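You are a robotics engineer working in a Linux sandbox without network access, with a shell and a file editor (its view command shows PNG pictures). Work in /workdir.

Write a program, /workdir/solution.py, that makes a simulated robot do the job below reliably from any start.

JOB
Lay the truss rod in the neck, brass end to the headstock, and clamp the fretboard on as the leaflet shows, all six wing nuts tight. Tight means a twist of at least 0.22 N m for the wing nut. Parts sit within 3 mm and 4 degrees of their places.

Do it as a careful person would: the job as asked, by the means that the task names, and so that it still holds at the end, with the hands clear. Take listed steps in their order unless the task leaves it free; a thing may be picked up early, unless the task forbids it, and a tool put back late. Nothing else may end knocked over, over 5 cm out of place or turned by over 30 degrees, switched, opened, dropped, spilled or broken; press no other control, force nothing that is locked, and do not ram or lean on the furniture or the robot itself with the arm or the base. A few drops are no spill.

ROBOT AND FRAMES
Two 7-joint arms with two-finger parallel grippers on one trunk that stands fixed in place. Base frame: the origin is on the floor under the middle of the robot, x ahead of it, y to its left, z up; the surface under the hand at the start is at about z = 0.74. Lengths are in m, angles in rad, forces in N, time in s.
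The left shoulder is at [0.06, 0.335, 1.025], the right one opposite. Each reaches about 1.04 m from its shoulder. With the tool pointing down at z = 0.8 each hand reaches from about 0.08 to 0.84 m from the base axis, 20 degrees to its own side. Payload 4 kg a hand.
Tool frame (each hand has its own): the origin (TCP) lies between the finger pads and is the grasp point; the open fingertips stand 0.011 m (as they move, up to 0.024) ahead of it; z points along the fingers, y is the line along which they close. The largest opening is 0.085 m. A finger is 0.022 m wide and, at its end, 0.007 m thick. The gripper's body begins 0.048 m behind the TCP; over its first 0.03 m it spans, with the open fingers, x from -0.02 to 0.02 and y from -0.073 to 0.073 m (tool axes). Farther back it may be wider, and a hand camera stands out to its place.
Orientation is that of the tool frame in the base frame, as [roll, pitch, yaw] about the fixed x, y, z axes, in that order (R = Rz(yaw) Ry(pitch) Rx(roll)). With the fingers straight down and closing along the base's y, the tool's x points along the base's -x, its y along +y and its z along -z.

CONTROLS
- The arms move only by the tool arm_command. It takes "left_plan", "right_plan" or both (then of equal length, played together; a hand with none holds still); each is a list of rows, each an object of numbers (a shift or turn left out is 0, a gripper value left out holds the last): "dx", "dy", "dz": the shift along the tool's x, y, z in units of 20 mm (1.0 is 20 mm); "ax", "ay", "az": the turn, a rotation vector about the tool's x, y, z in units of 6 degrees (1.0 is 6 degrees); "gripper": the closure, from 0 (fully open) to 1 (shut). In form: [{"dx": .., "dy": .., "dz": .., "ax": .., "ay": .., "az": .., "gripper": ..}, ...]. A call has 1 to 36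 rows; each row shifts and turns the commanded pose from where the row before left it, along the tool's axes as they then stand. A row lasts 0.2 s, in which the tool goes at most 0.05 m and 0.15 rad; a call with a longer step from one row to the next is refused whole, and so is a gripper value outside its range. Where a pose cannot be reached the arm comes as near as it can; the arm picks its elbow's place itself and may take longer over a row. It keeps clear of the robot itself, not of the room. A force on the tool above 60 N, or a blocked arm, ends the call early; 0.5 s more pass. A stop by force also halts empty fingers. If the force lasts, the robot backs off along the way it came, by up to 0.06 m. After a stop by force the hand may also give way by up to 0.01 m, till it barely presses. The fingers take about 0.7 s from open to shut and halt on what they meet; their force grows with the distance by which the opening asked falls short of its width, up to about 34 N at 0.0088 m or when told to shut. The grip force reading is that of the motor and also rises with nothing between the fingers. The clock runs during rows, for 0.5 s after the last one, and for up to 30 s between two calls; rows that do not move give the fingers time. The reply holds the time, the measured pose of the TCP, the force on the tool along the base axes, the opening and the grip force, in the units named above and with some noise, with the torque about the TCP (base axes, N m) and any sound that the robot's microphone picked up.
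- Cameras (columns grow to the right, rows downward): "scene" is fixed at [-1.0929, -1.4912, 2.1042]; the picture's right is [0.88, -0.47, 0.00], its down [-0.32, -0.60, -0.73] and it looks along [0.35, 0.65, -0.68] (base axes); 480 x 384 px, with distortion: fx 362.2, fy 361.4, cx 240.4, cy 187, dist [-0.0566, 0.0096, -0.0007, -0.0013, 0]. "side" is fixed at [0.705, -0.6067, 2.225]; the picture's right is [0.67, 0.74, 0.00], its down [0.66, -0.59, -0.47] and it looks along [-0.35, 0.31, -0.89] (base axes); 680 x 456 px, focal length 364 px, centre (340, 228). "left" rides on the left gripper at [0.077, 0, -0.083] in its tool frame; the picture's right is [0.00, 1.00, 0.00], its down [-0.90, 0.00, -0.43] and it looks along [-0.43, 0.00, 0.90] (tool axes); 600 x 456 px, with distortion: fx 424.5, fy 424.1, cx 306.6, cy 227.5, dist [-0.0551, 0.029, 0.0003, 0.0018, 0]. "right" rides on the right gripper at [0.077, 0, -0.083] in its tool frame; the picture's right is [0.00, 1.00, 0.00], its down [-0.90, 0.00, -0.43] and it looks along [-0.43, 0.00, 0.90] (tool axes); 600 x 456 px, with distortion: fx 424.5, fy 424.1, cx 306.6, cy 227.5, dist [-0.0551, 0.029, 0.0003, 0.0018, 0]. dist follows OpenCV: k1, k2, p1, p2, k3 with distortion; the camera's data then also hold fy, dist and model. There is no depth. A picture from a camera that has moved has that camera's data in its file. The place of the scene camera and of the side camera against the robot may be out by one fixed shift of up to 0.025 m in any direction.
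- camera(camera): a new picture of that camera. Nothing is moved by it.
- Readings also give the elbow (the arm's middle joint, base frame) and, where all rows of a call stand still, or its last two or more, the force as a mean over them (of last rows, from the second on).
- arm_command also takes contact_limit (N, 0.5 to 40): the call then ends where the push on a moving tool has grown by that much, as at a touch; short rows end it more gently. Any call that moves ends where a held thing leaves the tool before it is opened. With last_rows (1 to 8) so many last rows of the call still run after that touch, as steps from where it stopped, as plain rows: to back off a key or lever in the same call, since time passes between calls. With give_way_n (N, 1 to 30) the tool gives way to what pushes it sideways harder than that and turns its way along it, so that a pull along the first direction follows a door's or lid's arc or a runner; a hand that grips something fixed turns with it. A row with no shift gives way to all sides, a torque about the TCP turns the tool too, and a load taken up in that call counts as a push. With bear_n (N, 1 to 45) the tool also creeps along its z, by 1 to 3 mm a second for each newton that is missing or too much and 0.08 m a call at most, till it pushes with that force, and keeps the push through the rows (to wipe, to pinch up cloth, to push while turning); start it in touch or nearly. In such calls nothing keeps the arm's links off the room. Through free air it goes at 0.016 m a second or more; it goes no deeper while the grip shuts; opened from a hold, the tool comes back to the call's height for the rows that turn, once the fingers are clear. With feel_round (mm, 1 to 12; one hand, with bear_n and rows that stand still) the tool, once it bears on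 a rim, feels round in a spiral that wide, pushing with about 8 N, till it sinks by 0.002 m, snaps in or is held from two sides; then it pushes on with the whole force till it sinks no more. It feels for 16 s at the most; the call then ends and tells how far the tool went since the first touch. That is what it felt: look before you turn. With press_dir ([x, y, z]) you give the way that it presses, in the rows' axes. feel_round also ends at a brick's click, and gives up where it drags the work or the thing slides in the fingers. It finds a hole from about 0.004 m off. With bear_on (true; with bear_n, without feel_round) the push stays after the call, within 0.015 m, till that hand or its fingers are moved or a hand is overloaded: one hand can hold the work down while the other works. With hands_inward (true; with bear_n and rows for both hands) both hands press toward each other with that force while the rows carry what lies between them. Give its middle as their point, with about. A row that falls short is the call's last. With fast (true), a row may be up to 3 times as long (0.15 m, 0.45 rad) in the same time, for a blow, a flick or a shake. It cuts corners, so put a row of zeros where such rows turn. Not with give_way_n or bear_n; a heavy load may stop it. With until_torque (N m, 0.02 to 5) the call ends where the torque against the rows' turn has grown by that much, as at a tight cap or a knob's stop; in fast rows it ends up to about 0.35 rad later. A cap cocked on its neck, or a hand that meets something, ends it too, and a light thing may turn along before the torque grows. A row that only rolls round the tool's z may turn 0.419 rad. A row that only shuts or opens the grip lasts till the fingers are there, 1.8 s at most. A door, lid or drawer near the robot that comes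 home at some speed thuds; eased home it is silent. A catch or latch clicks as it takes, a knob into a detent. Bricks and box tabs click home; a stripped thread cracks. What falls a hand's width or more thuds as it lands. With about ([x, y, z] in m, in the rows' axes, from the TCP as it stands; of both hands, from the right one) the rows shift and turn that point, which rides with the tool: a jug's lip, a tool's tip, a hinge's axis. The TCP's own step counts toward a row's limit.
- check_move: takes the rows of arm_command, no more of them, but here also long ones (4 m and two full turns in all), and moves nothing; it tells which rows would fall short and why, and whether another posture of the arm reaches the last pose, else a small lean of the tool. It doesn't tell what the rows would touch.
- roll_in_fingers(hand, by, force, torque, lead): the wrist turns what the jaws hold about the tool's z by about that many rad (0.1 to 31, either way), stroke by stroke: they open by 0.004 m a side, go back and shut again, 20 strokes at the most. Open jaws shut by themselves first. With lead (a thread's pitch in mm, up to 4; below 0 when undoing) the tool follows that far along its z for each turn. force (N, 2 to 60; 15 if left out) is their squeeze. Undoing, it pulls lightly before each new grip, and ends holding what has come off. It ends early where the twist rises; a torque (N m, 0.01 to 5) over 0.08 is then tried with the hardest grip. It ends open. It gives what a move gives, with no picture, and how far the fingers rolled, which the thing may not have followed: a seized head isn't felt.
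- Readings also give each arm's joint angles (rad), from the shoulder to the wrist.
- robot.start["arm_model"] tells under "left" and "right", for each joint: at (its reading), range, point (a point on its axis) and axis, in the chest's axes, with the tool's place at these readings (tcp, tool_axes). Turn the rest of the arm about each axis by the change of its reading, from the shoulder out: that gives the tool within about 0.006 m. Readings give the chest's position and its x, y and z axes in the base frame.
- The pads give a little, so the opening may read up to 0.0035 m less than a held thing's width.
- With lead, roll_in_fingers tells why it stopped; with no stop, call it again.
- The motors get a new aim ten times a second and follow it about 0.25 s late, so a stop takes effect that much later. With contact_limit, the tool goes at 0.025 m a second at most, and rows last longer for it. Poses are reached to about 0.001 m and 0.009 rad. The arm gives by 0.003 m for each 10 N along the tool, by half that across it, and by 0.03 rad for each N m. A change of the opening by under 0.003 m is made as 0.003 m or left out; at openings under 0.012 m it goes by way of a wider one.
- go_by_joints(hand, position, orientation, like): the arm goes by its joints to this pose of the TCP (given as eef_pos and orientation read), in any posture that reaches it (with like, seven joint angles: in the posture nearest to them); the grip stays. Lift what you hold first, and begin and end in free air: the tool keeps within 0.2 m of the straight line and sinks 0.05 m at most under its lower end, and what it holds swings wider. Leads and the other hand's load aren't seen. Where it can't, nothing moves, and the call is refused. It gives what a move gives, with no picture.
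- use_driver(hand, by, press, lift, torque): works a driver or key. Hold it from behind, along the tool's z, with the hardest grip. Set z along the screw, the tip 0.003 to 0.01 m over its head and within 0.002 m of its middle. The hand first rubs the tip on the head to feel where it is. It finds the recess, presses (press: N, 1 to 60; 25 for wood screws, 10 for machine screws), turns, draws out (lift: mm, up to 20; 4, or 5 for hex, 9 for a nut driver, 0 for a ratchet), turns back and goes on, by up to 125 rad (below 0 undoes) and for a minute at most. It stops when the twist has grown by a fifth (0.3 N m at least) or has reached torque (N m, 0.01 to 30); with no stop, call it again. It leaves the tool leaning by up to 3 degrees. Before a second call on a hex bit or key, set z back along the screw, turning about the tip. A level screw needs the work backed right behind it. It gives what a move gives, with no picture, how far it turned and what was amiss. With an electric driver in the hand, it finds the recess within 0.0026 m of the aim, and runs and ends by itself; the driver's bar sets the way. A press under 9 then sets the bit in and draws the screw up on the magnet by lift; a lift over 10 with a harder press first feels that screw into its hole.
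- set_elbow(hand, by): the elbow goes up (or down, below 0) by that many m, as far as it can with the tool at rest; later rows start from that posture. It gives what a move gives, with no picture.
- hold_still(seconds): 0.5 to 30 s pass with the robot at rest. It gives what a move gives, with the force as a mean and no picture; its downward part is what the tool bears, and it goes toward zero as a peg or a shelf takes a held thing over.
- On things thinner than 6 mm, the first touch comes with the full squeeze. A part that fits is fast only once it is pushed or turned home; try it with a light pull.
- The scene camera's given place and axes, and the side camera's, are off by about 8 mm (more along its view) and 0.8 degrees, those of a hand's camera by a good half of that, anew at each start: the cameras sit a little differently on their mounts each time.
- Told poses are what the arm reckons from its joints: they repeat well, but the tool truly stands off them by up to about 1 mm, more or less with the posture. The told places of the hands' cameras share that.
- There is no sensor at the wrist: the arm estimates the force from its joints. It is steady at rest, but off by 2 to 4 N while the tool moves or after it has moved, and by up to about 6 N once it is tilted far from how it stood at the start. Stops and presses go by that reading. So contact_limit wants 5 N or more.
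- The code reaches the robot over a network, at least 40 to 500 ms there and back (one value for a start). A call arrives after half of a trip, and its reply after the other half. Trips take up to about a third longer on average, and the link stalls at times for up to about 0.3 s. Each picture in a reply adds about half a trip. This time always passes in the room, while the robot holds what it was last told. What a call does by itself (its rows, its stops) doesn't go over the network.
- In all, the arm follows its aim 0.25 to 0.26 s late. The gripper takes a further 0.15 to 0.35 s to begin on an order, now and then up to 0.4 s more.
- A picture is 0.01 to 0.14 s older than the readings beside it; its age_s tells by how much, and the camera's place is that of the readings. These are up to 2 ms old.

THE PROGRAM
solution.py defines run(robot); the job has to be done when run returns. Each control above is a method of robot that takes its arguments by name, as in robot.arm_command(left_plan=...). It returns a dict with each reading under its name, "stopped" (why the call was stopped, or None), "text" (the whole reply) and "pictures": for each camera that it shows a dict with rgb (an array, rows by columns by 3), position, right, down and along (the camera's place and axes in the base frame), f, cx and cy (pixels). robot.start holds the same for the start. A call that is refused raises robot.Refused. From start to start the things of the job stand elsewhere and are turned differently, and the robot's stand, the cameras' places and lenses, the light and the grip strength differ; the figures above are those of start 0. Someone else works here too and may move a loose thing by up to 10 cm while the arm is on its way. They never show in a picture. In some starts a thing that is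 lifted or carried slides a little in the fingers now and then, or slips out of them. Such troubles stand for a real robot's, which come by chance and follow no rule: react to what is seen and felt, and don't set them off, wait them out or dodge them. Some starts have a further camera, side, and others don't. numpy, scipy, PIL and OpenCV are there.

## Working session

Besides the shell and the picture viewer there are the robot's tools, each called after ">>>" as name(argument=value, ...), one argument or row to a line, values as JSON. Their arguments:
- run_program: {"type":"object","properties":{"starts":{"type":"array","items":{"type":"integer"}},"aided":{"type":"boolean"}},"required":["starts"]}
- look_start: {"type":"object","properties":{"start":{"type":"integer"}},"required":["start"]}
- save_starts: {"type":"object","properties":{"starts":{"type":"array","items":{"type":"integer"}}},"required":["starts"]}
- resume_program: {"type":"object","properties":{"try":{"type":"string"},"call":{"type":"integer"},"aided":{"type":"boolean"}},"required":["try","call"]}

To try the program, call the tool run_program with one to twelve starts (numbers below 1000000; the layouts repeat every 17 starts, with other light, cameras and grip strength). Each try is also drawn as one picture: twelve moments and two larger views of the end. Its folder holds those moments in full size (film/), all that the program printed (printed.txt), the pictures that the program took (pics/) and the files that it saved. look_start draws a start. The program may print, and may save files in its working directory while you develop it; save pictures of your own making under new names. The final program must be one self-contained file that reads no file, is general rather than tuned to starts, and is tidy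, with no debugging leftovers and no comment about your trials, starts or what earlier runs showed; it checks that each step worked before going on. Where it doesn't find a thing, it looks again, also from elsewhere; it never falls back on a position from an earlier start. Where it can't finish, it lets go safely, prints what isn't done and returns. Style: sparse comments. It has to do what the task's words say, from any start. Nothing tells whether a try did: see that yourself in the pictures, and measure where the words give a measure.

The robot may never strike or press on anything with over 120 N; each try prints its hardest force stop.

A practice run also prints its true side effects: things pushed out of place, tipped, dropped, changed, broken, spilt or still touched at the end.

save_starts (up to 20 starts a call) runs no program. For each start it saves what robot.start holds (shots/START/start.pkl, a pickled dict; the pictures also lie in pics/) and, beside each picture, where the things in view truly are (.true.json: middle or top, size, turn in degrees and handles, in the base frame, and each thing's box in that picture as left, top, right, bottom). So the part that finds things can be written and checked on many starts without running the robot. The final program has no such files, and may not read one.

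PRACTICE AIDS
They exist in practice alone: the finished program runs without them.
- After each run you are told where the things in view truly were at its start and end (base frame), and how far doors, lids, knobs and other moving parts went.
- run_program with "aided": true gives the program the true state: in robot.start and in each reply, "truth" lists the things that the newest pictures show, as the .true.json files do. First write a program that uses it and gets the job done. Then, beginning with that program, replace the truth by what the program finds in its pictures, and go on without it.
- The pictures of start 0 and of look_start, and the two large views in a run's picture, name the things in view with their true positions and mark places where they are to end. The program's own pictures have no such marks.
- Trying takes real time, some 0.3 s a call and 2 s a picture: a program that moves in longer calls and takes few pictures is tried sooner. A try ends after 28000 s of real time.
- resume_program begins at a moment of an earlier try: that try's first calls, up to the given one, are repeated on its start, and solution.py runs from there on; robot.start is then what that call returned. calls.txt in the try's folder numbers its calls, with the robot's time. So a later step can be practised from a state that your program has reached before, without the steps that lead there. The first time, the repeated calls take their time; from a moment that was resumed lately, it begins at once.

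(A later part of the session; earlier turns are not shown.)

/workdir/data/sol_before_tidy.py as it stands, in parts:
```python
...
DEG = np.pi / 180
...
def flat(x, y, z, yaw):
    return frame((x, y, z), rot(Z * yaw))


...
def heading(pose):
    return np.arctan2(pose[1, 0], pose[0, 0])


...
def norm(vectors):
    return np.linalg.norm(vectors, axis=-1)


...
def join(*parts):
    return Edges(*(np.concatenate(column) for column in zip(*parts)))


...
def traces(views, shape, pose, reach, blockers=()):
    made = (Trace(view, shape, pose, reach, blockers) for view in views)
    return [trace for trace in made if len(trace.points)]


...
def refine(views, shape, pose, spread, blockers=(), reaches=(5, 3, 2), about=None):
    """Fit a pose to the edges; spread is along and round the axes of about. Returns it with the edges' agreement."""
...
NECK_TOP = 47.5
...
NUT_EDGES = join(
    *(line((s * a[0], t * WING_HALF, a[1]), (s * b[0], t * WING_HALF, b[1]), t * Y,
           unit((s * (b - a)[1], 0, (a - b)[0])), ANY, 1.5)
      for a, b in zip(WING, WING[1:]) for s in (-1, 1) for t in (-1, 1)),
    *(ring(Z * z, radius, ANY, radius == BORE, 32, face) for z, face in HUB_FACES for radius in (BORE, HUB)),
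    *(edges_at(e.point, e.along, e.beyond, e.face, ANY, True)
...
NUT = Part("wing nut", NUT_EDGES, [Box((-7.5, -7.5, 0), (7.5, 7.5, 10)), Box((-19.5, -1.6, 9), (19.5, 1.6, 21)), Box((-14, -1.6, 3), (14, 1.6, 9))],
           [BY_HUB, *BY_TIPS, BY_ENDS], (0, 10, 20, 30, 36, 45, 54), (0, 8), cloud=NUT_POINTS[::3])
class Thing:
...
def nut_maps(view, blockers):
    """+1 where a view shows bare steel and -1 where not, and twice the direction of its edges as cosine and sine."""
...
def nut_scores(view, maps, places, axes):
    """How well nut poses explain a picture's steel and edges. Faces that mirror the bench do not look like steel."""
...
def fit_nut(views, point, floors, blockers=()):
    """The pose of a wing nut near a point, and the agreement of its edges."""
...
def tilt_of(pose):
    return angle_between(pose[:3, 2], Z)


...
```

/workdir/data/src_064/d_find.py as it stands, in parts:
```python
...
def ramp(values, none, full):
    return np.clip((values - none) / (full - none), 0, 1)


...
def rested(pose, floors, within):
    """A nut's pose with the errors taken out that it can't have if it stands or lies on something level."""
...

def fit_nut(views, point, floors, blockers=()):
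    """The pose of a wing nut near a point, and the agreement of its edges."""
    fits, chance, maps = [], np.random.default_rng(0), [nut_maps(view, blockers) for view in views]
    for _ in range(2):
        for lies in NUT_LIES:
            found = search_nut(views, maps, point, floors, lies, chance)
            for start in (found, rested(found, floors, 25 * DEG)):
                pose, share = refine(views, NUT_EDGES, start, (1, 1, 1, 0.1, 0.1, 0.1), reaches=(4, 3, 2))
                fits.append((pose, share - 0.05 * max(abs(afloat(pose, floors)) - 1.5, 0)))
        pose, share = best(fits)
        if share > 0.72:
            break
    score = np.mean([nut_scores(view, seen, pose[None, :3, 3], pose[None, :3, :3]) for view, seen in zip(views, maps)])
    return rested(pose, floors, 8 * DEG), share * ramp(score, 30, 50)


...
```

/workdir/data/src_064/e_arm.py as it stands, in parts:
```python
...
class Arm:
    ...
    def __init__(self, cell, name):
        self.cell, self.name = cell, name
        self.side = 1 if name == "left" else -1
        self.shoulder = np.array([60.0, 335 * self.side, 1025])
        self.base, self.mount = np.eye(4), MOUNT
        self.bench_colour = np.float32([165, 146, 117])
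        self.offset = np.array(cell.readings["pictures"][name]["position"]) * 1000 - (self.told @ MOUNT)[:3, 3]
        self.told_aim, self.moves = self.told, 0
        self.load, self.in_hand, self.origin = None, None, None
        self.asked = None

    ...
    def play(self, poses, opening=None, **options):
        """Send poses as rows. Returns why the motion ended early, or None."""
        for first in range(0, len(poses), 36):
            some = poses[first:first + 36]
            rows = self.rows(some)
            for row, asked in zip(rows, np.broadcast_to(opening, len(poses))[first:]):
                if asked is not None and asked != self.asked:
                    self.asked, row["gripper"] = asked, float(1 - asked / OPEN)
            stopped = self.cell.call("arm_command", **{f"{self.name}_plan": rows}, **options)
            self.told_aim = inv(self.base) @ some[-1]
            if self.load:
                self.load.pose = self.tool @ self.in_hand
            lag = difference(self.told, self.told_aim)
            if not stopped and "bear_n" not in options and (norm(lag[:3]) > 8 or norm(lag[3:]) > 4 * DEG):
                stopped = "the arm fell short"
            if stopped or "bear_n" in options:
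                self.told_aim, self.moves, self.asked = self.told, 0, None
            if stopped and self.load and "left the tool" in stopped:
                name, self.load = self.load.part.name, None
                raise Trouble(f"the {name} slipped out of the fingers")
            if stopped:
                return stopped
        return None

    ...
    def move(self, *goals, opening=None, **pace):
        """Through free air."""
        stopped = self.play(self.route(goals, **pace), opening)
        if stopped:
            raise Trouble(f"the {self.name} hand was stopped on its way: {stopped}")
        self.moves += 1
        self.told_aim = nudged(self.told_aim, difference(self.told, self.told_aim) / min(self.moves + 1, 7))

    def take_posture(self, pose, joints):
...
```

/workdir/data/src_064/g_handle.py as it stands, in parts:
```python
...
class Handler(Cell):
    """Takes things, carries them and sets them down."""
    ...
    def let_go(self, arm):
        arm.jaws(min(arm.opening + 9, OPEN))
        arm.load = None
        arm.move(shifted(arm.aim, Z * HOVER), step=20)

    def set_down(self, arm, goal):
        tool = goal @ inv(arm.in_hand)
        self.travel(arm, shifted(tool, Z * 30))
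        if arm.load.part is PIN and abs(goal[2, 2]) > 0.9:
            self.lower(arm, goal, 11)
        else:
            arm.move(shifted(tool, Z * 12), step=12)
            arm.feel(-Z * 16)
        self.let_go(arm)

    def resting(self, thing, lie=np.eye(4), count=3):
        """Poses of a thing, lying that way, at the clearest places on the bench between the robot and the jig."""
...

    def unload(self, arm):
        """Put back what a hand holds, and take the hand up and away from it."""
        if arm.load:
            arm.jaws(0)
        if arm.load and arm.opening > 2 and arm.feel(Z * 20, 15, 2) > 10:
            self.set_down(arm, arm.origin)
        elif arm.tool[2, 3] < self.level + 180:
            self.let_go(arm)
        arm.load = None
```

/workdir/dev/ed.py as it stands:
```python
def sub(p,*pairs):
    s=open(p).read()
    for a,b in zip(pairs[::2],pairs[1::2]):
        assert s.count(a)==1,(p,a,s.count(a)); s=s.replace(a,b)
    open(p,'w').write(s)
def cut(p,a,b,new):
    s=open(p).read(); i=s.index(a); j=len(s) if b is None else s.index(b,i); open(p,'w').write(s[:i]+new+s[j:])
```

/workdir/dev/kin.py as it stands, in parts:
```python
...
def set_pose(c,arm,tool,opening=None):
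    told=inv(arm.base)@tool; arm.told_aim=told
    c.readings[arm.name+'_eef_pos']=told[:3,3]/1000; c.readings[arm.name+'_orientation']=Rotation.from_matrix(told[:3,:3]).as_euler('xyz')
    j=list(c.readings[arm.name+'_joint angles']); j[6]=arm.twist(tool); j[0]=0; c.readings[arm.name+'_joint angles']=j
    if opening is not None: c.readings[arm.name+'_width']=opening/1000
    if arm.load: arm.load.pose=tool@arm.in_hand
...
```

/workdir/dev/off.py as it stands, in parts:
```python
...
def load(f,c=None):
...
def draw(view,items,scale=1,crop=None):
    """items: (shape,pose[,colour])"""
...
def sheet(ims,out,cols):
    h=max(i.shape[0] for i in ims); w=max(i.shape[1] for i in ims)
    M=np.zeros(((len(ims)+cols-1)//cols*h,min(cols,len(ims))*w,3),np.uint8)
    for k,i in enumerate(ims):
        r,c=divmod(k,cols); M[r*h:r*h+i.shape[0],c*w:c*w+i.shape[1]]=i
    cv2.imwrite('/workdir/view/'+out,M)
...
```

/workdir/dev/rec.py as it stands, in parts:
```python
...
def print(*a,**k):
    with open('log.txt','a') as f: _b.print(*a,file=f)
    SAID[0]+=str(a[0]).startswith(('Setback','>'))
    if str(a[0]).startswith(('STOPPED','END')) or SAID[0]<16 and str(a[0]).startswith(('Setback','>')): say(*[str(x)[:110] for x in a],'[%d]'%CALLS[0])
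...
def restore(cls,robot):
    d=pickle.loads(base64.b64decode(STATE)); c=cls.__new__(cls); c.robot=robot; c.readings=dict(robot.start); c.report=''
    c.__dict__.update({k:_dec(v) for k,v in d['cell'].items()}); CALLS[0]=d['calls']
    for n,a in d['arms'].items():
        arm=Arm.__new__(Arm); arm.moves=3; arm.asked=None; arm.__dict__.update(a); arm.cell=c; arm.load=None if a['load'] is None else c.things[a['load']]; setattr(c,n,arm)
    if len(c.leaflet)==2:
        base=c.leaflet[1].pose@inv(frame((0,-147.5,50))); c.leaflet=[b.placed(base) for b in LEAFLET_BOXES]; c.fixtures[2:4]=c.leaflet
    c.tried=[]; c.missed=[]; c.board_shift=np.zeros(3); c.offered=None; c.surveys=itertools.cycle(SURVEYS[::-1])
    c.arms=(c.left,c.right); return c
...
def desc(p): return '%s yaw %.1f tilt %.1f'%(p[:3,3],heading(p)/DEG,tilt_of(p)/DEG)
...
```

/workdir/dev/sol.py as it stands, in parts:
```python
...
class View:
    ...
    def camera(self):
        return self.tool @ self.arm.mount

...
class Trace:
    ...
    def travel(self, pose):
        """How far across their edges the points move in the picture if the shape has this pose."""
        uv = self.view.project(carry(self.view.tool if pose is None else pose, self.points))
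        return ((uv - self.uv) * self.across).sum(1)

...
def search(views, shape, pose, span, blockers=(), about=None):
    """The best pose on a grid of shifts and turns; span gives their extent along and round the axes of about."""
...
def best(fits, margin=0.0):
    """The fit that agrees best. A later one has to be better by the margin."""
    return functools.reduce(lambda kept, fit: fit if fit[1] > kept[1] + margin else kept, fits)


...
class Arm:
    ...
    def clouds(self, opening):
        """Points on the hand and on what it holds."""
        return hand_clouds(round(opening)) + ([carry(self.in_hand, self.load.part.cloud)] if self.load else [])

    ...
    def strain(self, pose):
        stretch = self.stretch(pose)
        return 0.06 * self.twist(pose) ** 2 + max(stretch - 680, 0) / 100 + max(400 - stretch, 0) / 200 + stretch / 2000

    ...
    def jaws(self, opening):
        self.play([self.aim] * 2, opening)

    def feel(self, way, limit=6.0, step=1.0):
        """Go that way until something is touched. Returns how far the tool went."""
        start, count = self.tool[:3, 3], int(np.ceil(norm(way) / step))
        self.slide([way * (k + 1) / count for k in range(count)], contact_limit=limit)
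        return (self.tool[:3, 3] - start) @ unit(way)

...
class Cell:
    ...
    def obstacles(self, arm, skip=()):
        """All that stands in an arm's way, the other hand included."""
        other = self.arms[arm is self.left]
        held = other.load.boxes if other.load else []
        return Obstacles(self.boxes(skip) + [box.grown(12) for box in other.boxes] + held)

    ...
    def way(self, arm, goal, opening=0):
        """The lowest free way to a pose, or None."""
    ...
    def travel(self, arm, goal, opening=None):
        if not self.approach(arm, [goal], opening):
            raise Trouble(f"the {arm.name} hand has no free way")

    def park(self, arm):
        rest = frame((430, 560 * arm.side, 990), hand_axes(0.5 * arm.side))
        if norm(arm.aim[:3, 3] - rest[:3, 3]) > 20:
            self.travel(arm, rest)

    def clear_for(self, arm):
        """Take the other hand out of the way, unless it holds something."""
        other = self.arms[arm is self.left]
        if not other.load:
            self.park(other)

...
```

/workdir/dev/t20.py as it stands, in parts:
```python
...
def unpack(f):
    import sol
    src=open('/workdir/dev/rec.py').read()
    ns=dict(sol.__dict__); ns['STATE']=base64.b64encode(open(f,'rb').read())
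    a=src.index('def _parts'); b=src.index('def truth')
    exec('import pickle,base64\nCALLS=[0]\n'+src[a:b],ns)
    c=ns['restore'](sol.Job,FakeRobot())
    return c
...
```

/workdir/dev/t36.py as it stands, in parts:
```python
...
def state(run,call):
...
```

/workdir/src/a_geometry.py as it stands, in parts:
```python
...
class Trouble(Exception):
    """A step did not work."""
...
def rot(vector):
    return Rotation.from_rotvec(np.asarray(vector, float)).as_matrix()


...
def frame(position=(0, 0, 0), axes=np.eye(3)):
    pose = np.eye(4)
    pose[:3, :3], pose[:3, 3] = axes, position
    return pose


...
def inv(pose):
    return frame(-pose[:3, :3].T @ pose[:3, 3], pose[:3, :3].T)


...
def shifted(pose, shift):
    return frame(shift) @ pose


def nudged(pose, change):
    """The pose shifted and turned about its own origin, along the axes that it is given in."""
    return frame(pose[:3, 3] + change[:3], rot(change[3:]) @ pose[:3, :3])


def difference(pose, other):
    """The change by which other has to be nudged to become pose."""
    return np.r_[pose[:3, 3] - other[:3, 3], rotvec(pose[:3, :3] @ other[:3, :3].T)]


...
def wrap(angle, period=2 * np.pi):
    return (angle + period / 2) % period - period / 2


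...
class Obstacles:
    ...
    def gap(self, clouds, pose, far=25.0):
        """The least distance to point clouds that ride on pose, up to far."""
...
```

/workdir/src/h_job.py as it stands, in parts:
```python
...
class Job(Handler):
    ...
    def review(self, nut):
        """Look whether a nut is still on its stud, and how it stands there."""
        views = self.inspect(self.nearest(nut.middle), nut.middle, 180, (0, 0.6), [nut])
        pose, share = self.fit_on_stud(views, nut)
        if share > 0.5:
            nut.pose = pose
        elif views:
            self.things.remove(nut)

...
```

View /workdir/view/a.png

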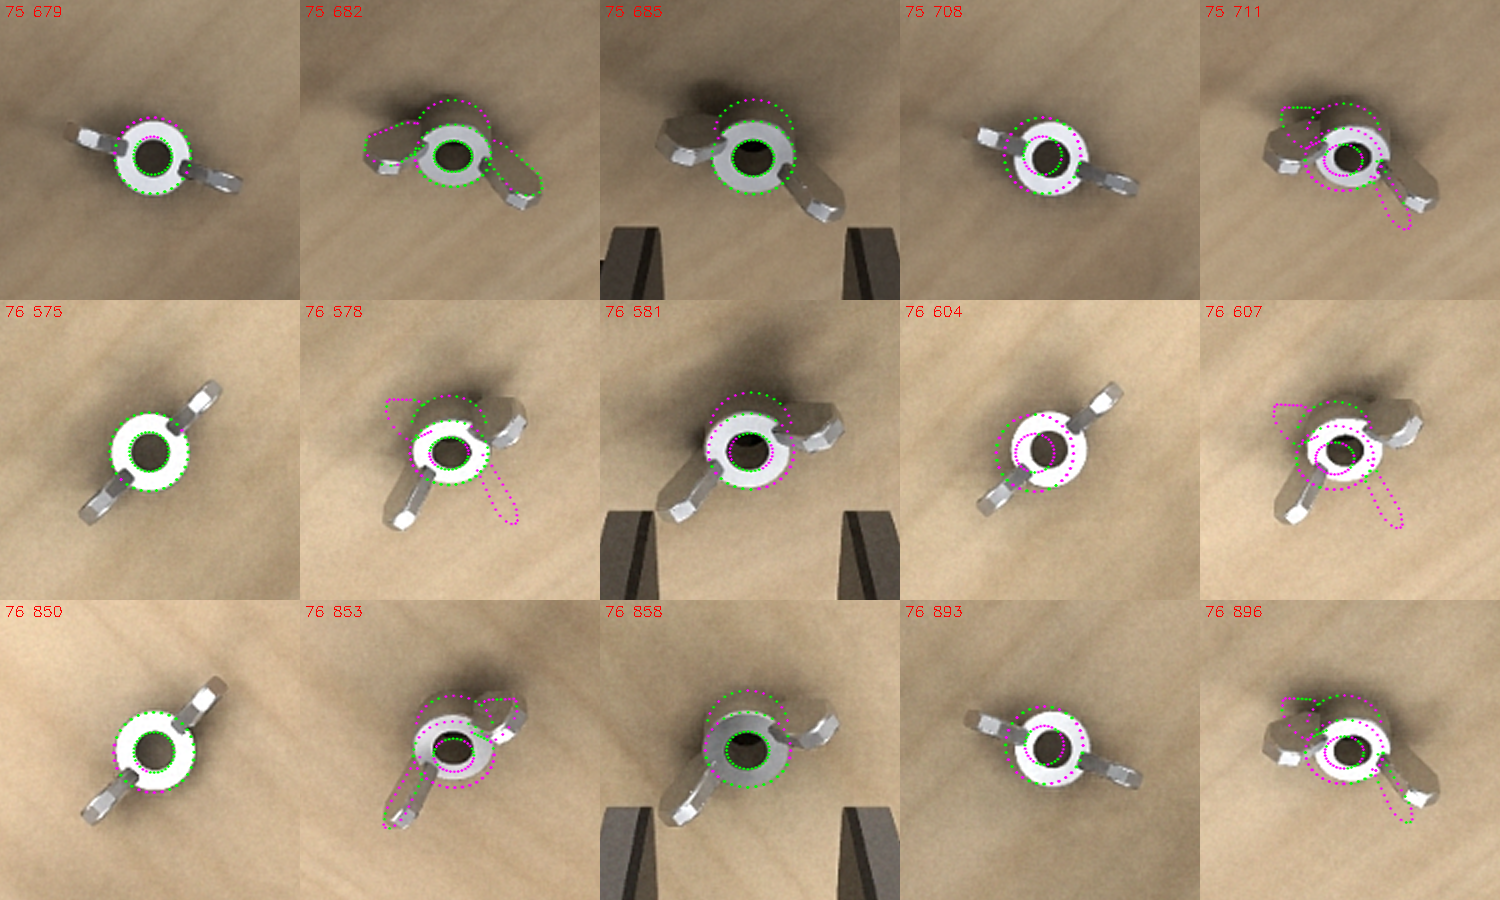

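```bash
cd /workdir && cat > dev/t79.py <<'E'
from off import *
import importlib.util
sp=importlib.util.spec_from_file_location('old','data/sol_before_tidy.py'); old=importlib.util.module_from_spec(sp); sp.loader.exec_module(old)
for run,a,b in (('064_start75',679,682),('064_start76',575,578),('064_start76',850,853),('064_start69',660,663)):
    c,vs,d=load('runs/%s/v%04d.pkl'%(run,a)); vs+=load('runs/%s/v%04d.pkl'%(run,b),c)[1]
    p=min((p for n,p,f in d['things'] if n=='wing nut'),key=lambda p:norm(p[:2,3]-(397,0)))
    point=Thing(NUT,p).middle; floors=np.array([round(d['jig'][2,3]-NECK_TOP,1)])
    print(run,'prior heading %.0f'%(heading(p)/DEG%180))
    for m in (old,sol):
        pose,share=m.fit_nut(vs,point,floors); print('  fit',pose[:3,3],'%.0f'%(heading(pose)/DEG%180),'tilt %.0f'%(tilt_of(pose)/DEG),'%.2f'%share)
    maps=[nut_maps(v,()) for v in vs]
    out=[]
    for yaw in range(0,180,10):
        q,s=refine(vs,NUT_EDGES,flat(*pose[:3,3],yaw*DEG),(1,1,1,.1,.1,.1),reaches=(4,3,2))
        sc=np.mean([nut_scores(v,m,q[None,:3,3],q[None,:3,:3]) for v,m in zip(vs,maps)])
        n=[len(t.points) for t in traces(vs,NUT_EDGES,q,2)]
        out.append('%d:%.0f/%.2f/%.0f/%d'%(yaw,heading(q)/DEG%180,s,sc,sum(n)))
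    print('  ',' '.join(out))
E
python3 dev/t79.py
```

```text
064_start75 prior heading 30
  fit [395.57   0.71 739.8 ] 143 tilt 0 0.93
  fit [395.57   0.71 739.8 ] 143 tilt 0 0.93
   0:180/0.80/76/238 10:7/0.77/76/238 20:27/0.91/87/238 30:29/0.91/88/238 40:30/0.90/88/238 50:45/0.76/74/238 60:62/0.75/75/238 70:72/0.73/73/238 80:79/0.78/73/238 90:93/0.75/71/238 100:94/0.72/72/238 110:110/0.76/72/238 120:122/0.91/71/229 130:129/0.91/73/192 140:140/0.90/72/192 150:154/0.74/72/238 160:156/0.74/73/238 170:170/0.77/72/238
064_start76 prior heading 0
  fit [396.84   0.1  740.21] 150 tilt 0 0.91
  fit [396.84   0.1  740.21] 150 tilt 0 0.91
   0:178/0.77/73/238 10:9/0.75/73/238 20:19/0.78/74/238 30:27/0.77/72/238 40:40/0.75/74/238 50:53/0.73/75/238 60:60/0.73/75/238 70:69/0.72/73/238 80:80/0.72/75/238 90:91/0.83/89/238 100:99/0.80/81/238 110:110/0.77/78/238 120:120/0.74/77/238 130:130/0.93/75/192 140:140/0.93/74/192 150:151/0.76/72/238 160:161/0.76/71/238 170:167/0.77/73/238
064_start76 prior heading 180
  fit [397.49  -0.44 739.78] 56 tilt 0 0.86
  fit [397.49  -0.44 739.78] 56 tilt 0 0.86
   0:1/0.80/85/238 10:10/0.75/78/238 20:20/0.74/76/238 30:26/0.72/76/238 40:40/0.91/74/192 50:50/0.89/74/192 60:59/0.77/72/238 70:67/0.79/74/238 80:80/0.77/73/238 90:87/0.76/73/238 100:102/0.77/73/238 110:112/0.75/72/238 120:124/0.76/72/238 130:127/0.72/73/238 140:143/0.70/73/238 150:149/0.73/74/238 160:158/0.71/74/238 170:173/0.74/80/238
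064_start69 prior heading 0
  fit [395.62  -0.55 740.29] 146 tilt 0 0.76
  fit [395.62  -0.55 740.29] 146 tilt 0 0.76
   0:0/0.73/88/238 10:1/0.74/88/238 20:17/0.61/75/238 30:28/0.59/73/238 40:44/0.56/73/238 50:48/0.59/74/238 60:60/0.61/73/238 70:71/0.60/74/238 80:80/0.64/73/238 90:89/0.66/72/238 100:103/0.66/73/238 110:108/0.55/71/238 120:121/0.61/69/238 130:130/0.67/73/192 140:140/0.75/74/192 150:150/0.70/76/228 160:160/0.72/78/238 170:167/0.67/75/238
```

```bash
cd /workdir && python3 - <<'E'
import sys; sys.path.insert(0,'dev')
from ed import *
sub('src/d_find.py','''def fit_nut(views''','''def find_wings(views, pose, blockers=()):
    """A standing nut turned to where its wings show best. The agreement is blind to wings that are seen edge on."""
    axes = np.array([pose[:3, :3] @ rot(Z * yaw * DEG) for yaw in range(0, 180, 2)])
    places = np.tile(pose[:3, 3], (len(axes), 1))
    scores = sum(nut_scores(view, nut_maps(view, blockers), places, axes) for view in views)
    return frame(pose[:3, 3], axes[scores.argmax()])


def fit_nut(views''')
E
python3 dev/build.py; cat > dev/t80.py <<'E'
from off import *
import re,os
R=[];ims=[]
for run in sorted(glob.glob('runs/0[456][024]_start*')):
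    if run[5:8] not in('044','050','062','064'): continue
    log=open(run+'/log.txt').read()
    for m in re.finditer(r'\[(\d+)\] take wing nut \[(.*?)\] yaw (\S+) tilt (0\.0|180\.0) (\w+).*\n(.*)',log):
        call=int(m[1]); ks=[k for k in range(call-12,call+1) if os.path.exists('%s/v%04d.pkl'%(run,k))][-2:]
        if len(ks)<2 or ks[-1]!=call or m[4]!='0.0': continue
        c,vs,d=load('%s/v%04d.pkl'%(run,ks[0])); v2=load('%s/v%04d.pkl'%(run,ks[1]),c)[1]
        if v2[0].arm is not vs[0].arm: continue
        vs+=v2; pose=flat(*map(float,m[2].split()),float(m[3])*DEG)
        q=find_wings(vs,pose); dh=wrap(heading(q)-heading(pose),np.pi)/DEG; R.append(dh)
        if abs(dh)>7:
            print(run[5:],call,'%.0f'%dh,m[6][:40])
            for p in (pose,q): ims.append(draw(vs[1],[(NUT_EDGES,p)],1.5,(p[:3,3]+Z*10,65)))
print(len(R),np.percentile(np.abs(R),[50,75,90,95]))
sheet(ims[:48],'a.png',8)
E
time python3 dev/t80.py
```

```text
044_start37 416 -16      got width 15.6
050_start44 687 42      got width 15.7
064_start69 663 34      got width 15.9
064_start75 682 66    [686] stopped: stopped in row 6 (left
064_start76 578 -62    [582] stopped: stopped in row 6 (left
064_start76 853 -58    [859] stopped: stopped in row 6 (left
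300 [0. 2. 2. 2.]
real	0m25.967s
user	0m23.167s
sys	0m2.455s
```

View /workdir/view/a.png

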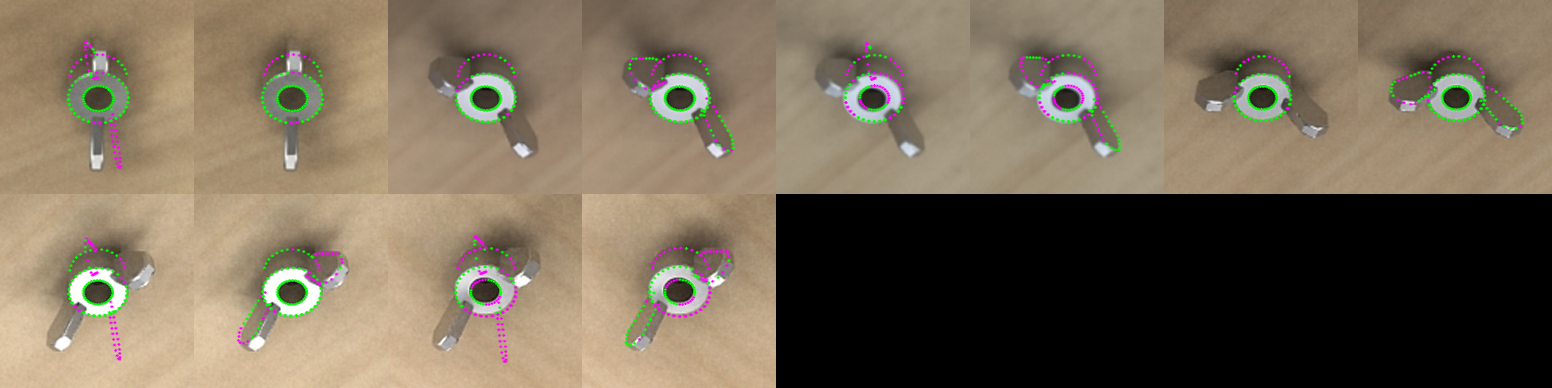

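```bash
cd /workdir && python3 - <<'E'
import sys; sys.path.insert(0,'dev')
from ed import *
sub('src/d_find.py','''    return rested(pose, floors, 8 * DEG), share * ramp(score, 30, 50)
''','''    pose = rested(pose, floors, 8 * DEG)
    return find_wings(views, pose, blockers) if abs(pose[2, 2]) > 0.99 else pose, share * ramp(score, 30, 50)
''')
sub('src/h_job.py','''            nut.pose = pose
        elif views''','''            nut.pose = find_wings(views, pose)
        elif views''')
sub('src/e_arm.py','''        self.told_aim, self.moves = self.told, 0
        self.load,''','''        self.told_aim, self.moves = self.told, 0
        self.adrift = False  # feeling round may leave the robot's own aim some mm from the tool
        self.load,''',
'''            if not stopped and "bear_n" not in options and (norm(lag[:3]) > 8 or norm(lag[3:]) > 4 * DEG):
                stopped = "the arm fell short"
            if stopped or "bear_n" in options:
                self.told_aim, self.moves, self.asked = self.told, 0, None
''','''            pressed = "bear_n" in options
            if not (stopped or pressed or self.adrift) and (norm(lag[:3]) > 8 or norm(lag[3:]) > 4 * DEG):
                stopped = "the arm fell short"
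            if stopped or pressed:
                self.told_aim, self.moves, self.asked = self.told, 0, None
                self.adrift = not stopped and "feel_round" in options
''',
'''        self.told_aim = nudged(self.told_aim, difference(self.told, self.told_aim) / min(self.moves + 1, 7))
''','''        trust = 1 if self.adrift else 1 / min(self.moves + 1, 7)
        self.told_aim, self.adrift = nudged(self.told_aim, difference(self.told, self.told_aim) * trust), False
''')
sub('dev/rec.py','arm.moves=3;','arm.moves=3; arm.adrift=False;')
E
python3 dev/build.py; cat dev/kin.py; cat > dev/t81.py <<'E'
from off import *
import re
D=[]
for run in sorted(glob.glob('runs/064_start*')):
    log=open(run+'/log.txt').read(); m=re.search(r'\[(\d+)\] on stud',log)
    if not m: continue
    c,vs,d=load('%s/v%04d.pkl'%(run,int(m[1])))
    for n,p,f in d['things']:
        if n=='wing nut' and f:
            q,s=best(refine(vs,NUT_EDGES,flat(*p[:3,3],y*DEG),(1,1,2,0,0,.1)) for y in range(0,180,12))
            D.append((wrap(heading(q)-heading(p),np.pi)/DEG,wrap(heading(find_wings(vs,q))-heading(p),np.pi)/DEG))
D=np.array(D); print(np.sort(D[:,0]).round()); print(np.sort(D[:,1]).round())
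E
python3 dev/t81.py
```

```text
# purely kinematic stand-in for planning tests
from t20 import *
def set_pose(c,arm,tool,opening=None):
    told=inv(arm.base)@tool; arm.told_aim=told
    c.readings[arm.name+'_eef_pos']=told[:3,3]/1000; c.readings[arm.name+'_orientation']=Rotation.from_matrix(told[:3,:3]).as_euler('xyz')
    j=list(c.readings[arm.name+'_joint angles']); j[6]=arm.twist(tool); j[0]=0; c.readings[arm.name+'_joint angles']=j
    if opening is not None: c.readings[arm.name+'_width']=opening/1000
    if arm.load: arm.load.pose=tool@arm.in_hand
def kin(ck):
    c=unpack(ck)
    for a in c.arms: set_pose(c,a,a.aim,85)
    def play(self,poses,opening=None,**o):
        op=None if opening is None else np.ravel(opening)[-1]
        set_pose(self.cell,self,poses[-1],op)
    Arm.play=play; Arm.can_follow=lambda s,p:True
    def look(self):
        v=View.__new__(View); v.arm=self; v.told=self.told; v.opening=self.opening; return v
    Arm.look=look
    return c
def hold(c,thing,plan):
    a=plan.arm; a.load,a.in_hand=thing,plan.grip.in_hand; set_pose(c,a,plan.grip.pose,plan.grip.pinch.width)
[-73. -50. -48. -47. -41. -23. -19. -12.  -5.   0.   0.   2.   2.   2.   2.   2.   2.   2.   3.   3.   3.   3.   4.   4.   4.   4.   4.   4.   4.   4.   4.   4.   4.   4.   5.   5.   5.   8.   8.
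   9.  14.  21.  24.  30.  31.  37.  40.  42.  43.  46.  46.  46.  47.  49.  49.  52.  52.  53.  53.  54.  55.  56.  59.  61.  64.  64.]
[-4. -2. -2. -0.  0.  0.  1.  1.  1.  1.  2.  2.  2.  2.  2.  2.  2.  2.  2.  2.  2.  2.  2.  3.  3.  3.  3.  3.  3.  3.  3.  3.  3.  4.  4.  4.  4.  4.  4.  4.  4.  4.  4.  4.  4.  4.  4.  4.  4.
  4.  4.  4.  5.  5.  5.  5.  5.  5.  5.  5.  5.  6.  6.  7.  7.  7.]
```

```bash
cd /workdir && cat > dev/t82.py <<'E'
from t36 import *
c,vs=state('064_start69',675)
d=pickle.load(open('runs/064_start69/v0675.pkl','rb'))
name,in_hand,tool,op=d['loads']['left']
nut=min((t for t in c.things if t.part is NUT and not t.fitted),key=lambda t:norm(t.middle-tool[:3,3]))
c.left.load,c.left.in_hand=nut,in_hand
set_pose(c,c.left,tool,op); set_pose(c,c.right,vs[-1].tool,85)
print('left',tool[:3,3],'right',vs[-1].tool[:3,3],'cam',vs[-1].camera[:3,3])
goal=shifted(flat(395.6,-.5,740.3,146*DEG)@inv(in_hand),Z*30)
print('gap at goal',c.obstacles(c.left).gap(c.left.clouds(op),goal),'way',c.way(c.left,goal) is not None)
c.park(c.right); print('after parking right: way',c.way(c.left,goal) is not None)
E
python3 dev/t82.py
```

```text
left [510.29 254.04 879.42] right [520.32 140.09 968.31] cam [533.02  27.51 990.4 ]
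gap at goal 3.294582021764427 way False
after parking right: way True
```

```bash
cd /workdir && python3 - <<'E'
import sys; sys.path.insert(0,'dev')
from ed import *
sub('src/g_handle.py','''        tool = goal @ inv(arm.in_hand)
        self.travel(arm, shifted(tool, Z * 30))
''','''        tool = goal @ inv(arm.in_hand)
        self.clear_for(arm)
        self.travel(arm, shifted(tool, Z * 30))
''')
cut('src/g_handle.py','    def unload(self',None,'''    def put_back(self, arm):
        """Set a load down where it was taken. Should that fail, the next try is made in front of the jig."""
        place = arm.origin
        others = self.resting(arm.load, frame(axes=place[:3, :3]))
        arm.origin = min(others, key=lambda pose: arm.strain(pose @ inv(arm.in_hand)), default=place)
        self.set_down(arm, place)

    def unload(self, arm):
        """Put back what a hand holds, unless that is stuck, and take the hand up and away from it."""
        low = arm.tool[2, 3] < self.level + 180
        if arm.load:
            arm.jaws(0)
        if arm.load and arm.opening > 2 and (not low or arm.feel(Z * 20, 15, 2) > 10):
            self.put_back(arm)
        elif low:
            self.let_go(arm)
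        arm.load = None
''')
E
cat > dev/x9.py <<'E'
# forced: the first measure of each part reports a slide seen with the other hand; for every second part the way back is barred once
_m=Handler.measure; _sd=Handler.set_down; DONE={}
def _m2(self,arm,closely=False):
    name=arm.load.part.name; n=DONE.get(name,0); DONE[name]=n+1
    if n<2:
        _m(self,arm,True); self.bar=n; raise Trouble('forced %s %d'%(name,n))
    return _m(self,arm,closely)
def _sd2(self,arm,goal):
    if getattr(self,'bar',0):
        self.bar=0; raise Trouble('forced no way')
    print('   [%d] set down %s at %s'%(CALLS[0],arm.load.part.name,desc(goal)))
    return _sd(self,arm,goal)
Handler.measure=_m2; Handler.set_down=_sd2
E
python3 dev/build.py LAST=9 rec.py x9.py go.py
```

```text
(no output)
```

>>> run_program(
  starts=[1,9,8,12],
)

```text
start 1: the program ran to its end; ended at 1871 s after 1093 calls; force stops 0; side effects: none; picture: runs/065_start1/film.png
truly, at the start (base frame, m): blue truss rod middle [0.75, 0.329, 0.745], turned -89.0 degrees; slotted rosewood fretboard middle [0.679, 0.37, 0.76], turned -89.0 degrees; long maple caul middle [0.682, -0.139, 0.752], turned -91.0 degrees; brass locating pin middle [0.58, -0.224, 0.766], turned -86.0 degrees; brass locating pin middle [0.584, -0.28, 0.766], turned -86.0 degrees; red clamp bar middle [0.757, 0.01, 0.746], turned 0.0 degrees; red clamp bar middle [0.773, -0.173, 0.746], turned 179.0 degrees; red clamp bar middle [0.781, -0.378, 0.746], turned 164.0 degrees; wing nut middle [0.587, -0.412, 0.748], turned -131.0 degrees; wing nut middle [0.387, -0.269, 0.748], turned 166.0 degrees; wing nut middle [0.38, -0.386, 0.748], turned -76.0 degrees; wing nut middle [0.516, -0.24, 0.757], turned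 133.0 degrees; wing nut middle [0.747, -0.063, 0.75], turned 80.0 degrees; wing nut middle [0.919, -0.142, 0.748], turned -78.0 degrees; neck clamping jig middle [0.557, 0.19, 0.79], turned -90.0 degrees; wing nut board middle [0.534, -0.256, 0.75], turned -86.0 degrees
truly, at the end (base frame, m): blue truss rod middle [0.557, 0.114, 0.783], turned -90.0 degrees; slotted rosewood fretboard middle [0.557, 0.105, 0.791], turned -90.0 degrees; long maple caul middle [0.557, 0.105, 0.806], turned -90.0 degrees; brass locating pin middle [0.569, 0.3, 0.792], turned -38.0 degrees; red clamp bar middle [0.557, 0.255, 0.824], turned 90.0 degrees; red clamp bar middle [0.557, -0.045, 0.824], turned 90.0 degrees; red clamp bar middle [0.558, 0.105, 0.824], turned 90.0 degrees; wing nut middle [0.587, -0.412, 0.748], turned -131.0 degrees; wing nut middle [0.387, -0.269, 0.748], turned 166.0 degrees; wing nut middle [0.38, -0.386, 0.748], turned -76.0 degrees; wing nut middle [0.51, -0.045, 0.841], turned -126.0 degrees; wing nut middle [0.754, -0.065, 0.748], turned 73.0 degrees; wing nut middle [0.919, -0.142, 0.748], turned -78.0 degrees; short tone bar middle [0.432, -0.608, 0.747], turned 2.0 degrees; long tone bar middle [0.442, -0.652, 0.747], turned -1.0 degrees; short brace middle [0.567, -0.564, 0.745], turned 0.0 degrees
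Setback: forced truss rod 0. [73]
Setback: forced truss rod 1. [129]
Setback: forced no way. [131]
Setback: forced pin 0. [211]
Setback: forced pin 1. [273]
Setback: forced no way. [277]
Setback: no loose pin is to be seen. [328]
Setback: forced fretboard 0. [402]
Setback: forced fretboard 1. [446]
Setback: forced no way. [448]
> drag fretboard False from [398.  67. 742.] to [398.  67. 742.] [489]
Setback: the fretboard can't be taken where it lies. [489]
Setback: forced caul 0. [571]
Setback: forced caul 1. [635]
Setback: forced no way. [639]
END t=1871 calls 1093 done [1093]

start 9: the program ran to its end; ended at 2053 s after 1084 calls; force stops 0; side effects: none; picture: runs/065_start9/film.png
truly, at the start (base frame, m): blue truss rod middle [0.752, 0.134, 0.745], turned -88.0 degrees; slotted rosewood fretboard middle [0.683, 0.141, 0.76], turned -92.0 degrees; long maple caul middle [0.685, -0.334, 0.752], turned -90.0 degrees; brass locating pin middle [0.6, -0.442, 0.766], turned -90.0 degrees; brass locating pin middle [0.6, -0.498, 0.766], turned -90.0 degrees; red clamp bar middle [0.751, -0.197, 0.746], turned 1.0 degrees; red clamp bar middle [0.769, -0.392, 0.746], turned 9.0 degrees; red clamp bar middle [0.918, -0.472, 0.746], turned 164.0 degrees; wing nut middle [0.722, -0.615, 0.748], turned 27.0 degrees; wing nut middle [0.487, -0.375, 0.75], turned -177.0 degrees; wing nut middle [0.571, -0.481, 0.757], turned -62.0 degrees; wing nut middle [0.557, -0.596, 0.748], turned 17.0 degrees; wing nut middle [0.851, -0.572, 0.748], turned 87.0 degrees; wing nut middle [0.445, -0.602, 0.748], turned 69.0 degrees; neck clamping jig middle [0.557, -0.01, 0.79], turned -90.0 degrees; wing nut board middle [0.552, -0.47, 0.75], turned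 -90.0 degrees
truly, at the end (base frame, m): blue truss rod middle [0.557, -0.086, 0.783], turned -90.0 degrees; slotted rosewood fretboard middle [0.557, -0.094, 0.791], turned -90.0 degrees; long maple caul middle [0.557, -0.095, 0.806], turned -90.0 degrees; red clamp bar middle [0.557, 0.054, 0.824], turned -90.0 degrees; red clamp bar middle [0.557, -0.245, 0.824], turned 90.0 degrees; red clamp bar middle [0.558, -0.095, 0.824], turned 89.0 degrees; wing nut middle [0.397, -0.001, 0.75], turned 29.0 degrees; wing nut middle [0.445, -0.602, 0.748], turned 69.0 degrees; black speed knob middle [0.429, 0.611, 0.747], turned -90.0 degrees; black speed knob middle [0.367, 0.623, 0.747], turned -90.0 degrees; amber switch tip middle [0.542, 0.585, 0.758], turned -90.0 degrees; knurled switch nut middle [0.542, 0.63, 0.76], turned -90.0 degrees; black speed knob middle [0.429, 0.673, 0.747], turned -90.0 degrees; black speed knob middle [0.367, 0.685, 0.747], turned -90.0 degrees; wing nut board middle [0.552, -0.471, 0.75], turned -90.0 degrees; hardware board middle [0.562, 0.635, 0.75], turned -90.0 degrees
Setback: forced truss rod 0. [73]
Setback: forced truss rod 1. [129]
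Setback: forced no way. [131]
Setback: forced pin 0. [215]
Setback: forced pin 1. [280]
Setback: forced no way. [284]
Setback: forced fretboard 0. [387]
Setback: forced fretboard 1. [449]
Setback: forced no way. [453]
Setback: forced caul 0. [539]
Setback: forced caul 1. [597]
Setback: forced no way. [601]
Setback: forced clamp bar 0. [680]
Setback: forced clamp bar 1. [736]
Setback: forced no way. [738]
END t=2053 calls 1084 done [1084]

start 8: the program ran to its end; ended at 2026 s after 1042 calls; force stops 0; side effects: none; picture: runs/065_start8/film.png
truly, at the start (base frame, m): blue truss rod middle [0.749, 0.447, 0.745], turned -92.0 degrees; slotted rosewood fretboard middle [0.678, 0.454, 0.76], turned -89.0 degrees; long maple caul middle [0.676, -0.084, 0.752], turned -87.0 degrees; brass locating pin middle [0.592, -0.127, 0.766], turned -88.0 degrees; brass locating pin middle [0.594, -0.182, 0.766], turned -88.0 degrees; red clamp bar middle [0.752, 0.149, 0.746], turned 8.0 degrees; red clamp bar middle [0.878, -0.162, 0.746], turned 103.0 degrees; red clamp bar middle [0.9, -0.238, 0.746], turned 103.0 degrees; wing nut middle [0.809, -0.071, 0.748], turned 148.0 degrees; wing nut middle [0.308, -0.003, 0.748], turned -99.0 degrees; wing nut middle [0.358, 0.126, 0.748], turned -31.0 degrees; wing nut middle [0.47, -0.25, 0.748], turned 13.0 degrees; wing nut middle [0.6, -0.3, 0.748], turned -133.0 degrees; wing nut middle [0.75, -0.221, 0.748], turned 65.0 degrees; neck clamping jig middle [0.557, 0.29, 0.79], turned -90.0 degrees; wing nut board middle [0.545, -0.156, 0.75], turned -88.0 degrees
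truly, at the end (base frame, m): blue truss rod middle [0.557, 0.214, 0.783], turned -90.0 degrees; slotted rosewood fretboard middle [0.557, 0.205, 0.791], turned -90.0 degrees; long maple caul middle [0.557, 0.205, 0.806], turned 90.0 degrees; red clamp bar middle [0.557, 0.355, 0.824], turned 90.0 degrees; red clamp bar middle [0.556, 0.056, 0.824], turned -90.0 degrees; red clamp bar middle [0.557, 0.205, 0.824], turned 90.0 degrees; wing nut middle [0.809, -0.071, 0.748], turned 148.0 degrees; wing nut middle [0.308, -0.003, 0.748], turned -99.0 degrees; wing nut middle [0.51, 0.055, 0.841], turned -172.0 degrees; wing nut middle [0.469, -0.25, 0.748], turned 13.0 degrees; wing nut middle [0.6, -0.3, 0.748], turned -133.0 degrees; wing nut middle [0.75, -0.221, 0.748], turned 65.0 degrees; long tone bar middle [0.442, -0.552, 0.747], turned -1.0 degrees; short tone bar middle [0.432, -0.508, 0.747], turned 2.0 degrees; red-marked cross brace middle [0.497, -0.598, 0.747], turned 0.0 degrees; short brace middle [0.587, -0.508, 0.745], turned 3.0 degrees
Setback: forced truss rod 0. [73]
Setback: forced truss rod 1. [129]
Setback: forced no way. [131]
Setback: forced pin 0. [216]
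Setback: forced pin 1. [275]
Setback: forced no way. [279]
Setback: the pin slipped out of the fingers. [318]
Setback: forced fretboard 0. [428]
Setback: forced fretboard 1. [472]
Setback: forced no way. [474]
Setback: forced caul 0. [574]
Setback: forced caul 1. [626]
Setback: forced no way. [630]
Setback: forced clamp bar 0. [725]
Setback: forced clamp bar 1. [764]
END t=2026 calls 1042 done [1042]

start 12: the program ran to its end; ended at 1450 s after 736 calls; force stops 0; side effects: none; picture: runs/065_start12/film.png
truly, at the start (base frame, m): blue truss rod middle [0.765, 0.197, 0.745], turned -90.0 degrees; slotted rosewood fretboard middle [0.702, 0.203, 0.76], turned -87.0 degrees; long maple caul middle [0.68, -0.351, 0.752], turned -89.0 degrees; brass locating pin middle [0.594, -0.373, 0.766], turned -88.0 degrees; brass locating pin middle [0.596, -0.429, 0.766], turned -88.0 degrees; red clamp bar middle [0.741, -0.134, 0.746], turned 179.0 degrees; red clamp bar middle [0.896, -0.381, 0.746], turned -50.0 degrees; red clamp bar middle [0.749, -0.464, 0.746], turned 4.0 degrees; wing nut middle [0.422, -0.346, 0.748], turned 79.0 degrees; wing nut middle [0.902, -0.468, 0.748], turned 89.0 degrees; wing nut middle [0.554, -0.567, 0.748], turned -87.0 degrees; wing nut middle [0.344, -0.082, 0.748], turned -97.0 degrees; wing nut middle [0.757, -0.354, 0.748], turned 0.0 degrees; wing nut board middle [0.547, -0.402, 0.75], turned -88.0 degrees; neck clamping jig middle [0.557, 0.04, 0.79], turned -90.0 degrees; short brace middle [0.567, -0.714, 0.745], turned 0.0 degrees
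truly, at the end (base frame, m): blue truss rod middle [0.557, -0.036, 0.783], turned -90.0 degrees; slotted rosewood fretboard middle [0.499, 0.046, 0.823], turned -104.0 degrees; long maple caul middle [0.68, -0.351, 0.752], turned -89.0 degrees; red clamp bar middle [0.741, -0.134, 0.746], turned 179.0 degrees; red clamp bar middle [0.896, -0.381, 0.746], turned -50.0 degrees; red clamp bar middle [0.749, -0.464, 0.746], turned 4.0 degrees; wing nut middle [0.294, -0.401, 0.748], turned -145.0 degrees; wing nut middle [0.422, -0.346, 0.748], turned 79.0 degrees; wing nut middle [0.554, -0.567, 0.748], turned -87.0 degrees; black speed knob middle [0.429, 0.661, 0.747], turned -90.0 degrees; amber switch tip middle [0.542, 0.635, 0.758], turned -90.0 degrees; black speed knob middle [0.367, 0.673, 0.747], turned -90.0 degrees; knurled switch nut middle [0.542, 0.68, 0.76], turned -90.0 degrees; black speed knob middle [0.429, 0.723, 0.747], turned -90.0 degrees; black speed knob middle [0.367, 0.735, 0.747], turned -90.0 degrees; hardware board middle [0.562, 0.685, 0.75], turned -90.0 degrees
Setback: forced truss rod 0. [73]
Setback: forced truss rod 1. [129]
Setback: forced no way. [131]
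Setback: forced pin 0. [209]
Setback: forced pin 1. [268]
Setback: forced no way. [272]
Setback: no loose pin is to be seen. [327]
Setback: forced fretboard 0. [402]
Setback: forced fretboard 1. [446]
Setback: forced no way. [448]
Setback: the fretboard slipped out of the fingers. [505]
Setback: the fretboard is not where it was. [532]
Setback: the fretboard is not where it was. [566]
Setback: the fretboard is not where it was. [588]
Setback: the fretboard is not where it was. [622]
END t=1450 calls 736 NOT DONE 6 [736]
```

```bash
cd /workdir && grep -n -A22 "forced no way" runs/065_start12/log.txt | tail -48 | cut -c1-220 | sed -n '1,40p'; cat dev/vm.py; ls runs/065_start12/v05* | sed 's/.*v0//; s/.pkl//' | tr '\n' ' '
```

```text
35-Setback: forced pin 1.
36:Setback: forced no way.
37-   [274] set down pin at [396.25  25.   771.01] yaw 151.7 tilt 0.1
38-   [281] lowered True: off [-0.5 -0.4 -1.2] F [-0.2  0.9  0.7]
39-   [299] stock boar(550,-400,745) fret(703,199,760) caul(679,-350,751) bar(895,-380,745) bar(748,-463,745) bar(741,-134,745) pin(396,24,755) nut(755,-352,751) nut(421,-344,751) nut(899,-466,751) nut(554,-565,751) nut(
40-  [307] take pin [395.61  24.86 769.63] yaw 151.7 tilt 0.3 right: width 5 open 17 lean 0 twist -0.0 stretch 496 cost 0.5 -> goal tilt 0 lean 0 twist 0.1
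41-     got width 4.7
42-   [318] in hand, 1 views: share 0.50 slid 0.4 [ 0.3 -0.1  0.1  0.  -1.2  0. ]
43-   [321] lowered True: off [-0.1 -0.2  0. ] F [-1.4  1.   2.5]
44-   [326] seated pin True share 0.98 off 1.2 [-0.2  0.4 -1.1  0.1  0.1 -0. ]
45-## step 2 put call 327 t=555
46-Setback: no loose pin is to be seen.
47-   [357] stock boar(550,-400,746) fret(702,199,759) caul(679,-350,750) bar(895,-380,744) bar(748,-463,745) bar(741,-134,746) pin(595,-427,765) pin(593,-371,765) nut(554,-566,751) nut(899,-467,751) nut(756,-352,751) nu
48-  [363] take pin [ 593.1  -371.78  780.19] yaw 91.8 tilt 0.0 right: width 5 open 17 lean 8 twist 0.1 stretch 495 cost 0.9 -> goal tilt 0 lean 8 twist 0.0
49-     got width 4.7
50-   [372] in hand, 1 views: share 0.50 slid 0.4 [ 0.3 -0.1  0.1  0.  -1.3  0. ]
51-   [375] right rows 8 {'contact_limit': 8} -> [569.03 150.6  823.75] lean 9 miss [ 2.43  1.77  7.84  0.34 -0.45 -0.15] joints [ 0.6   1.07 -0.41  0.9   0.41  1.08 -0.17] F [-0.6  1.2 10.4]
52-   [376] stopped: stopped in row 2 (right hand): it sank and bears again, or is held from two sides; the commanded pose is now the measured one
53-   [376] felt round: moved [ -1.2  -2.6 -11.5]
54-   [376] lowered True: off [ 1.2 -0.8 -4.8] F [-0.2  2.   1.2]
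55-   [383] seated pin True share 0.88 off 1.5 [-0.1 -0.4  1.4 -0.  -0.  -0. ]
56-## step 3 put call 384 t=648
57-  [387] take fretboard [702.03 203.53 762.42] yaw 92.6 tilt 0.0 left: width 50 open 60 lean 10 twist 1.2 stretch 682 cost 1.2 -> goal tilt 0 lean 10 twist 0.8
58-     got width 50.0
--
67:Setback: forced no way.
68-   [450] set down fretboard at [396.25 175.   747.07] yaw 92.3 tilt 0.1
69-   [484] stock boar(550,-401,746) fret(397,165,742) caul(679,-350,751) bar(895,-380,744) bar(748,-463,745) bar(741,-134,745) nut(555,-566,751) nut(900,-468,751) nut(757,-353,751) nut(344,-80,751) nut(421,-345,751) nut
70-  [497] take fretboard [397.14 169.53 745.4 ] yaw 92.2 tilt 0.0 right: width 49 open 59 lean 10 twist 0.6 stretch 669 cost 3.0 -> goal tilt 0 lean 10 twist 0.9
71-     got width 49.0
72-   [505] stopped: stopped in row 19 (right hand): the held thing left the tool; the commanded pose is now the measured one
73-Setback: the fretboard slipped out of the fingers.
74-   [510] seated fretboard False share 0.49 off 6.4 [ 0.7  0.1 -3.6 -0.7 -0.  -0. ]
75-   [526] stock boar(550,-400,745) fret(522,-3,884) caul(679,-350,751) bar(895,-380,745) bar(748,-463,745) bar(741,-134,745) nut(755,-352,751) nut(421,-344,751) nut(479,144,751) nut(899,-467,751) nut(554,-565,751) nut(
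76-   [532] locate fretboard False share 0.33 at [522.  -3. 884.] moved 0.0
77-Setback: the fretboard is not where it was.
78-   [560] stock boar(550,-401,746) fret(522,-3,884) caul(679,-350,750) bar(895,-380,744) bar(748,-463,745) bar(740,-134,745) nut(554,-566,751) nut(899,-468,751) nut(756,-353,751) nut(344,-80,751) nut(533,244,751) nut(4
79-   [566] locate fretboard False share 0.26 at [522.  -3. 884.] moved 0.0
80-Setback: the fretboard is not where it was.
81-   [582] stock boar(550,-400,745) fret(522,-3,884) caul(679,-350,751) bar(895,-380,745) bar(748,-463,745) bar(741,-134,745) nut(755,-352,751) nut(421,-345,751) nut(899,-466,751) nut(554,-565,751) nut(344,-81,751) nut(
# usage: vm.py out.png cols scale run:call[+]...
import os; os.chdir('/workdir')
from off import *
P={p.name:p for p in sol.__dict__.values() if isinstance(p,Part)}
ims=[]
for it in sys.argv[4:]:
    mark=it.endswith('+'); run,n=it.rstrip('+').split(':')
    c,vs,d=load(f'runs/{run}/v{int(n):04d}.pkl')
    im=draw(vs[0],[(P[k].edges,p) for k,p,f in d['things'] if not f] if mark else [],float(sys.argv[3])).copy(); cv2.putText(im,it[4:],(4,16),0,.55,(0,255,255),2); ims.append(im)
sheet(ims,sys.argv[1],int(sys.argv[2]))
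500 510 515 518 523 526 529 532 537 540 543 546 551 554 557 560 563 566 571 574 579 582 585 588 593 596 599 
```

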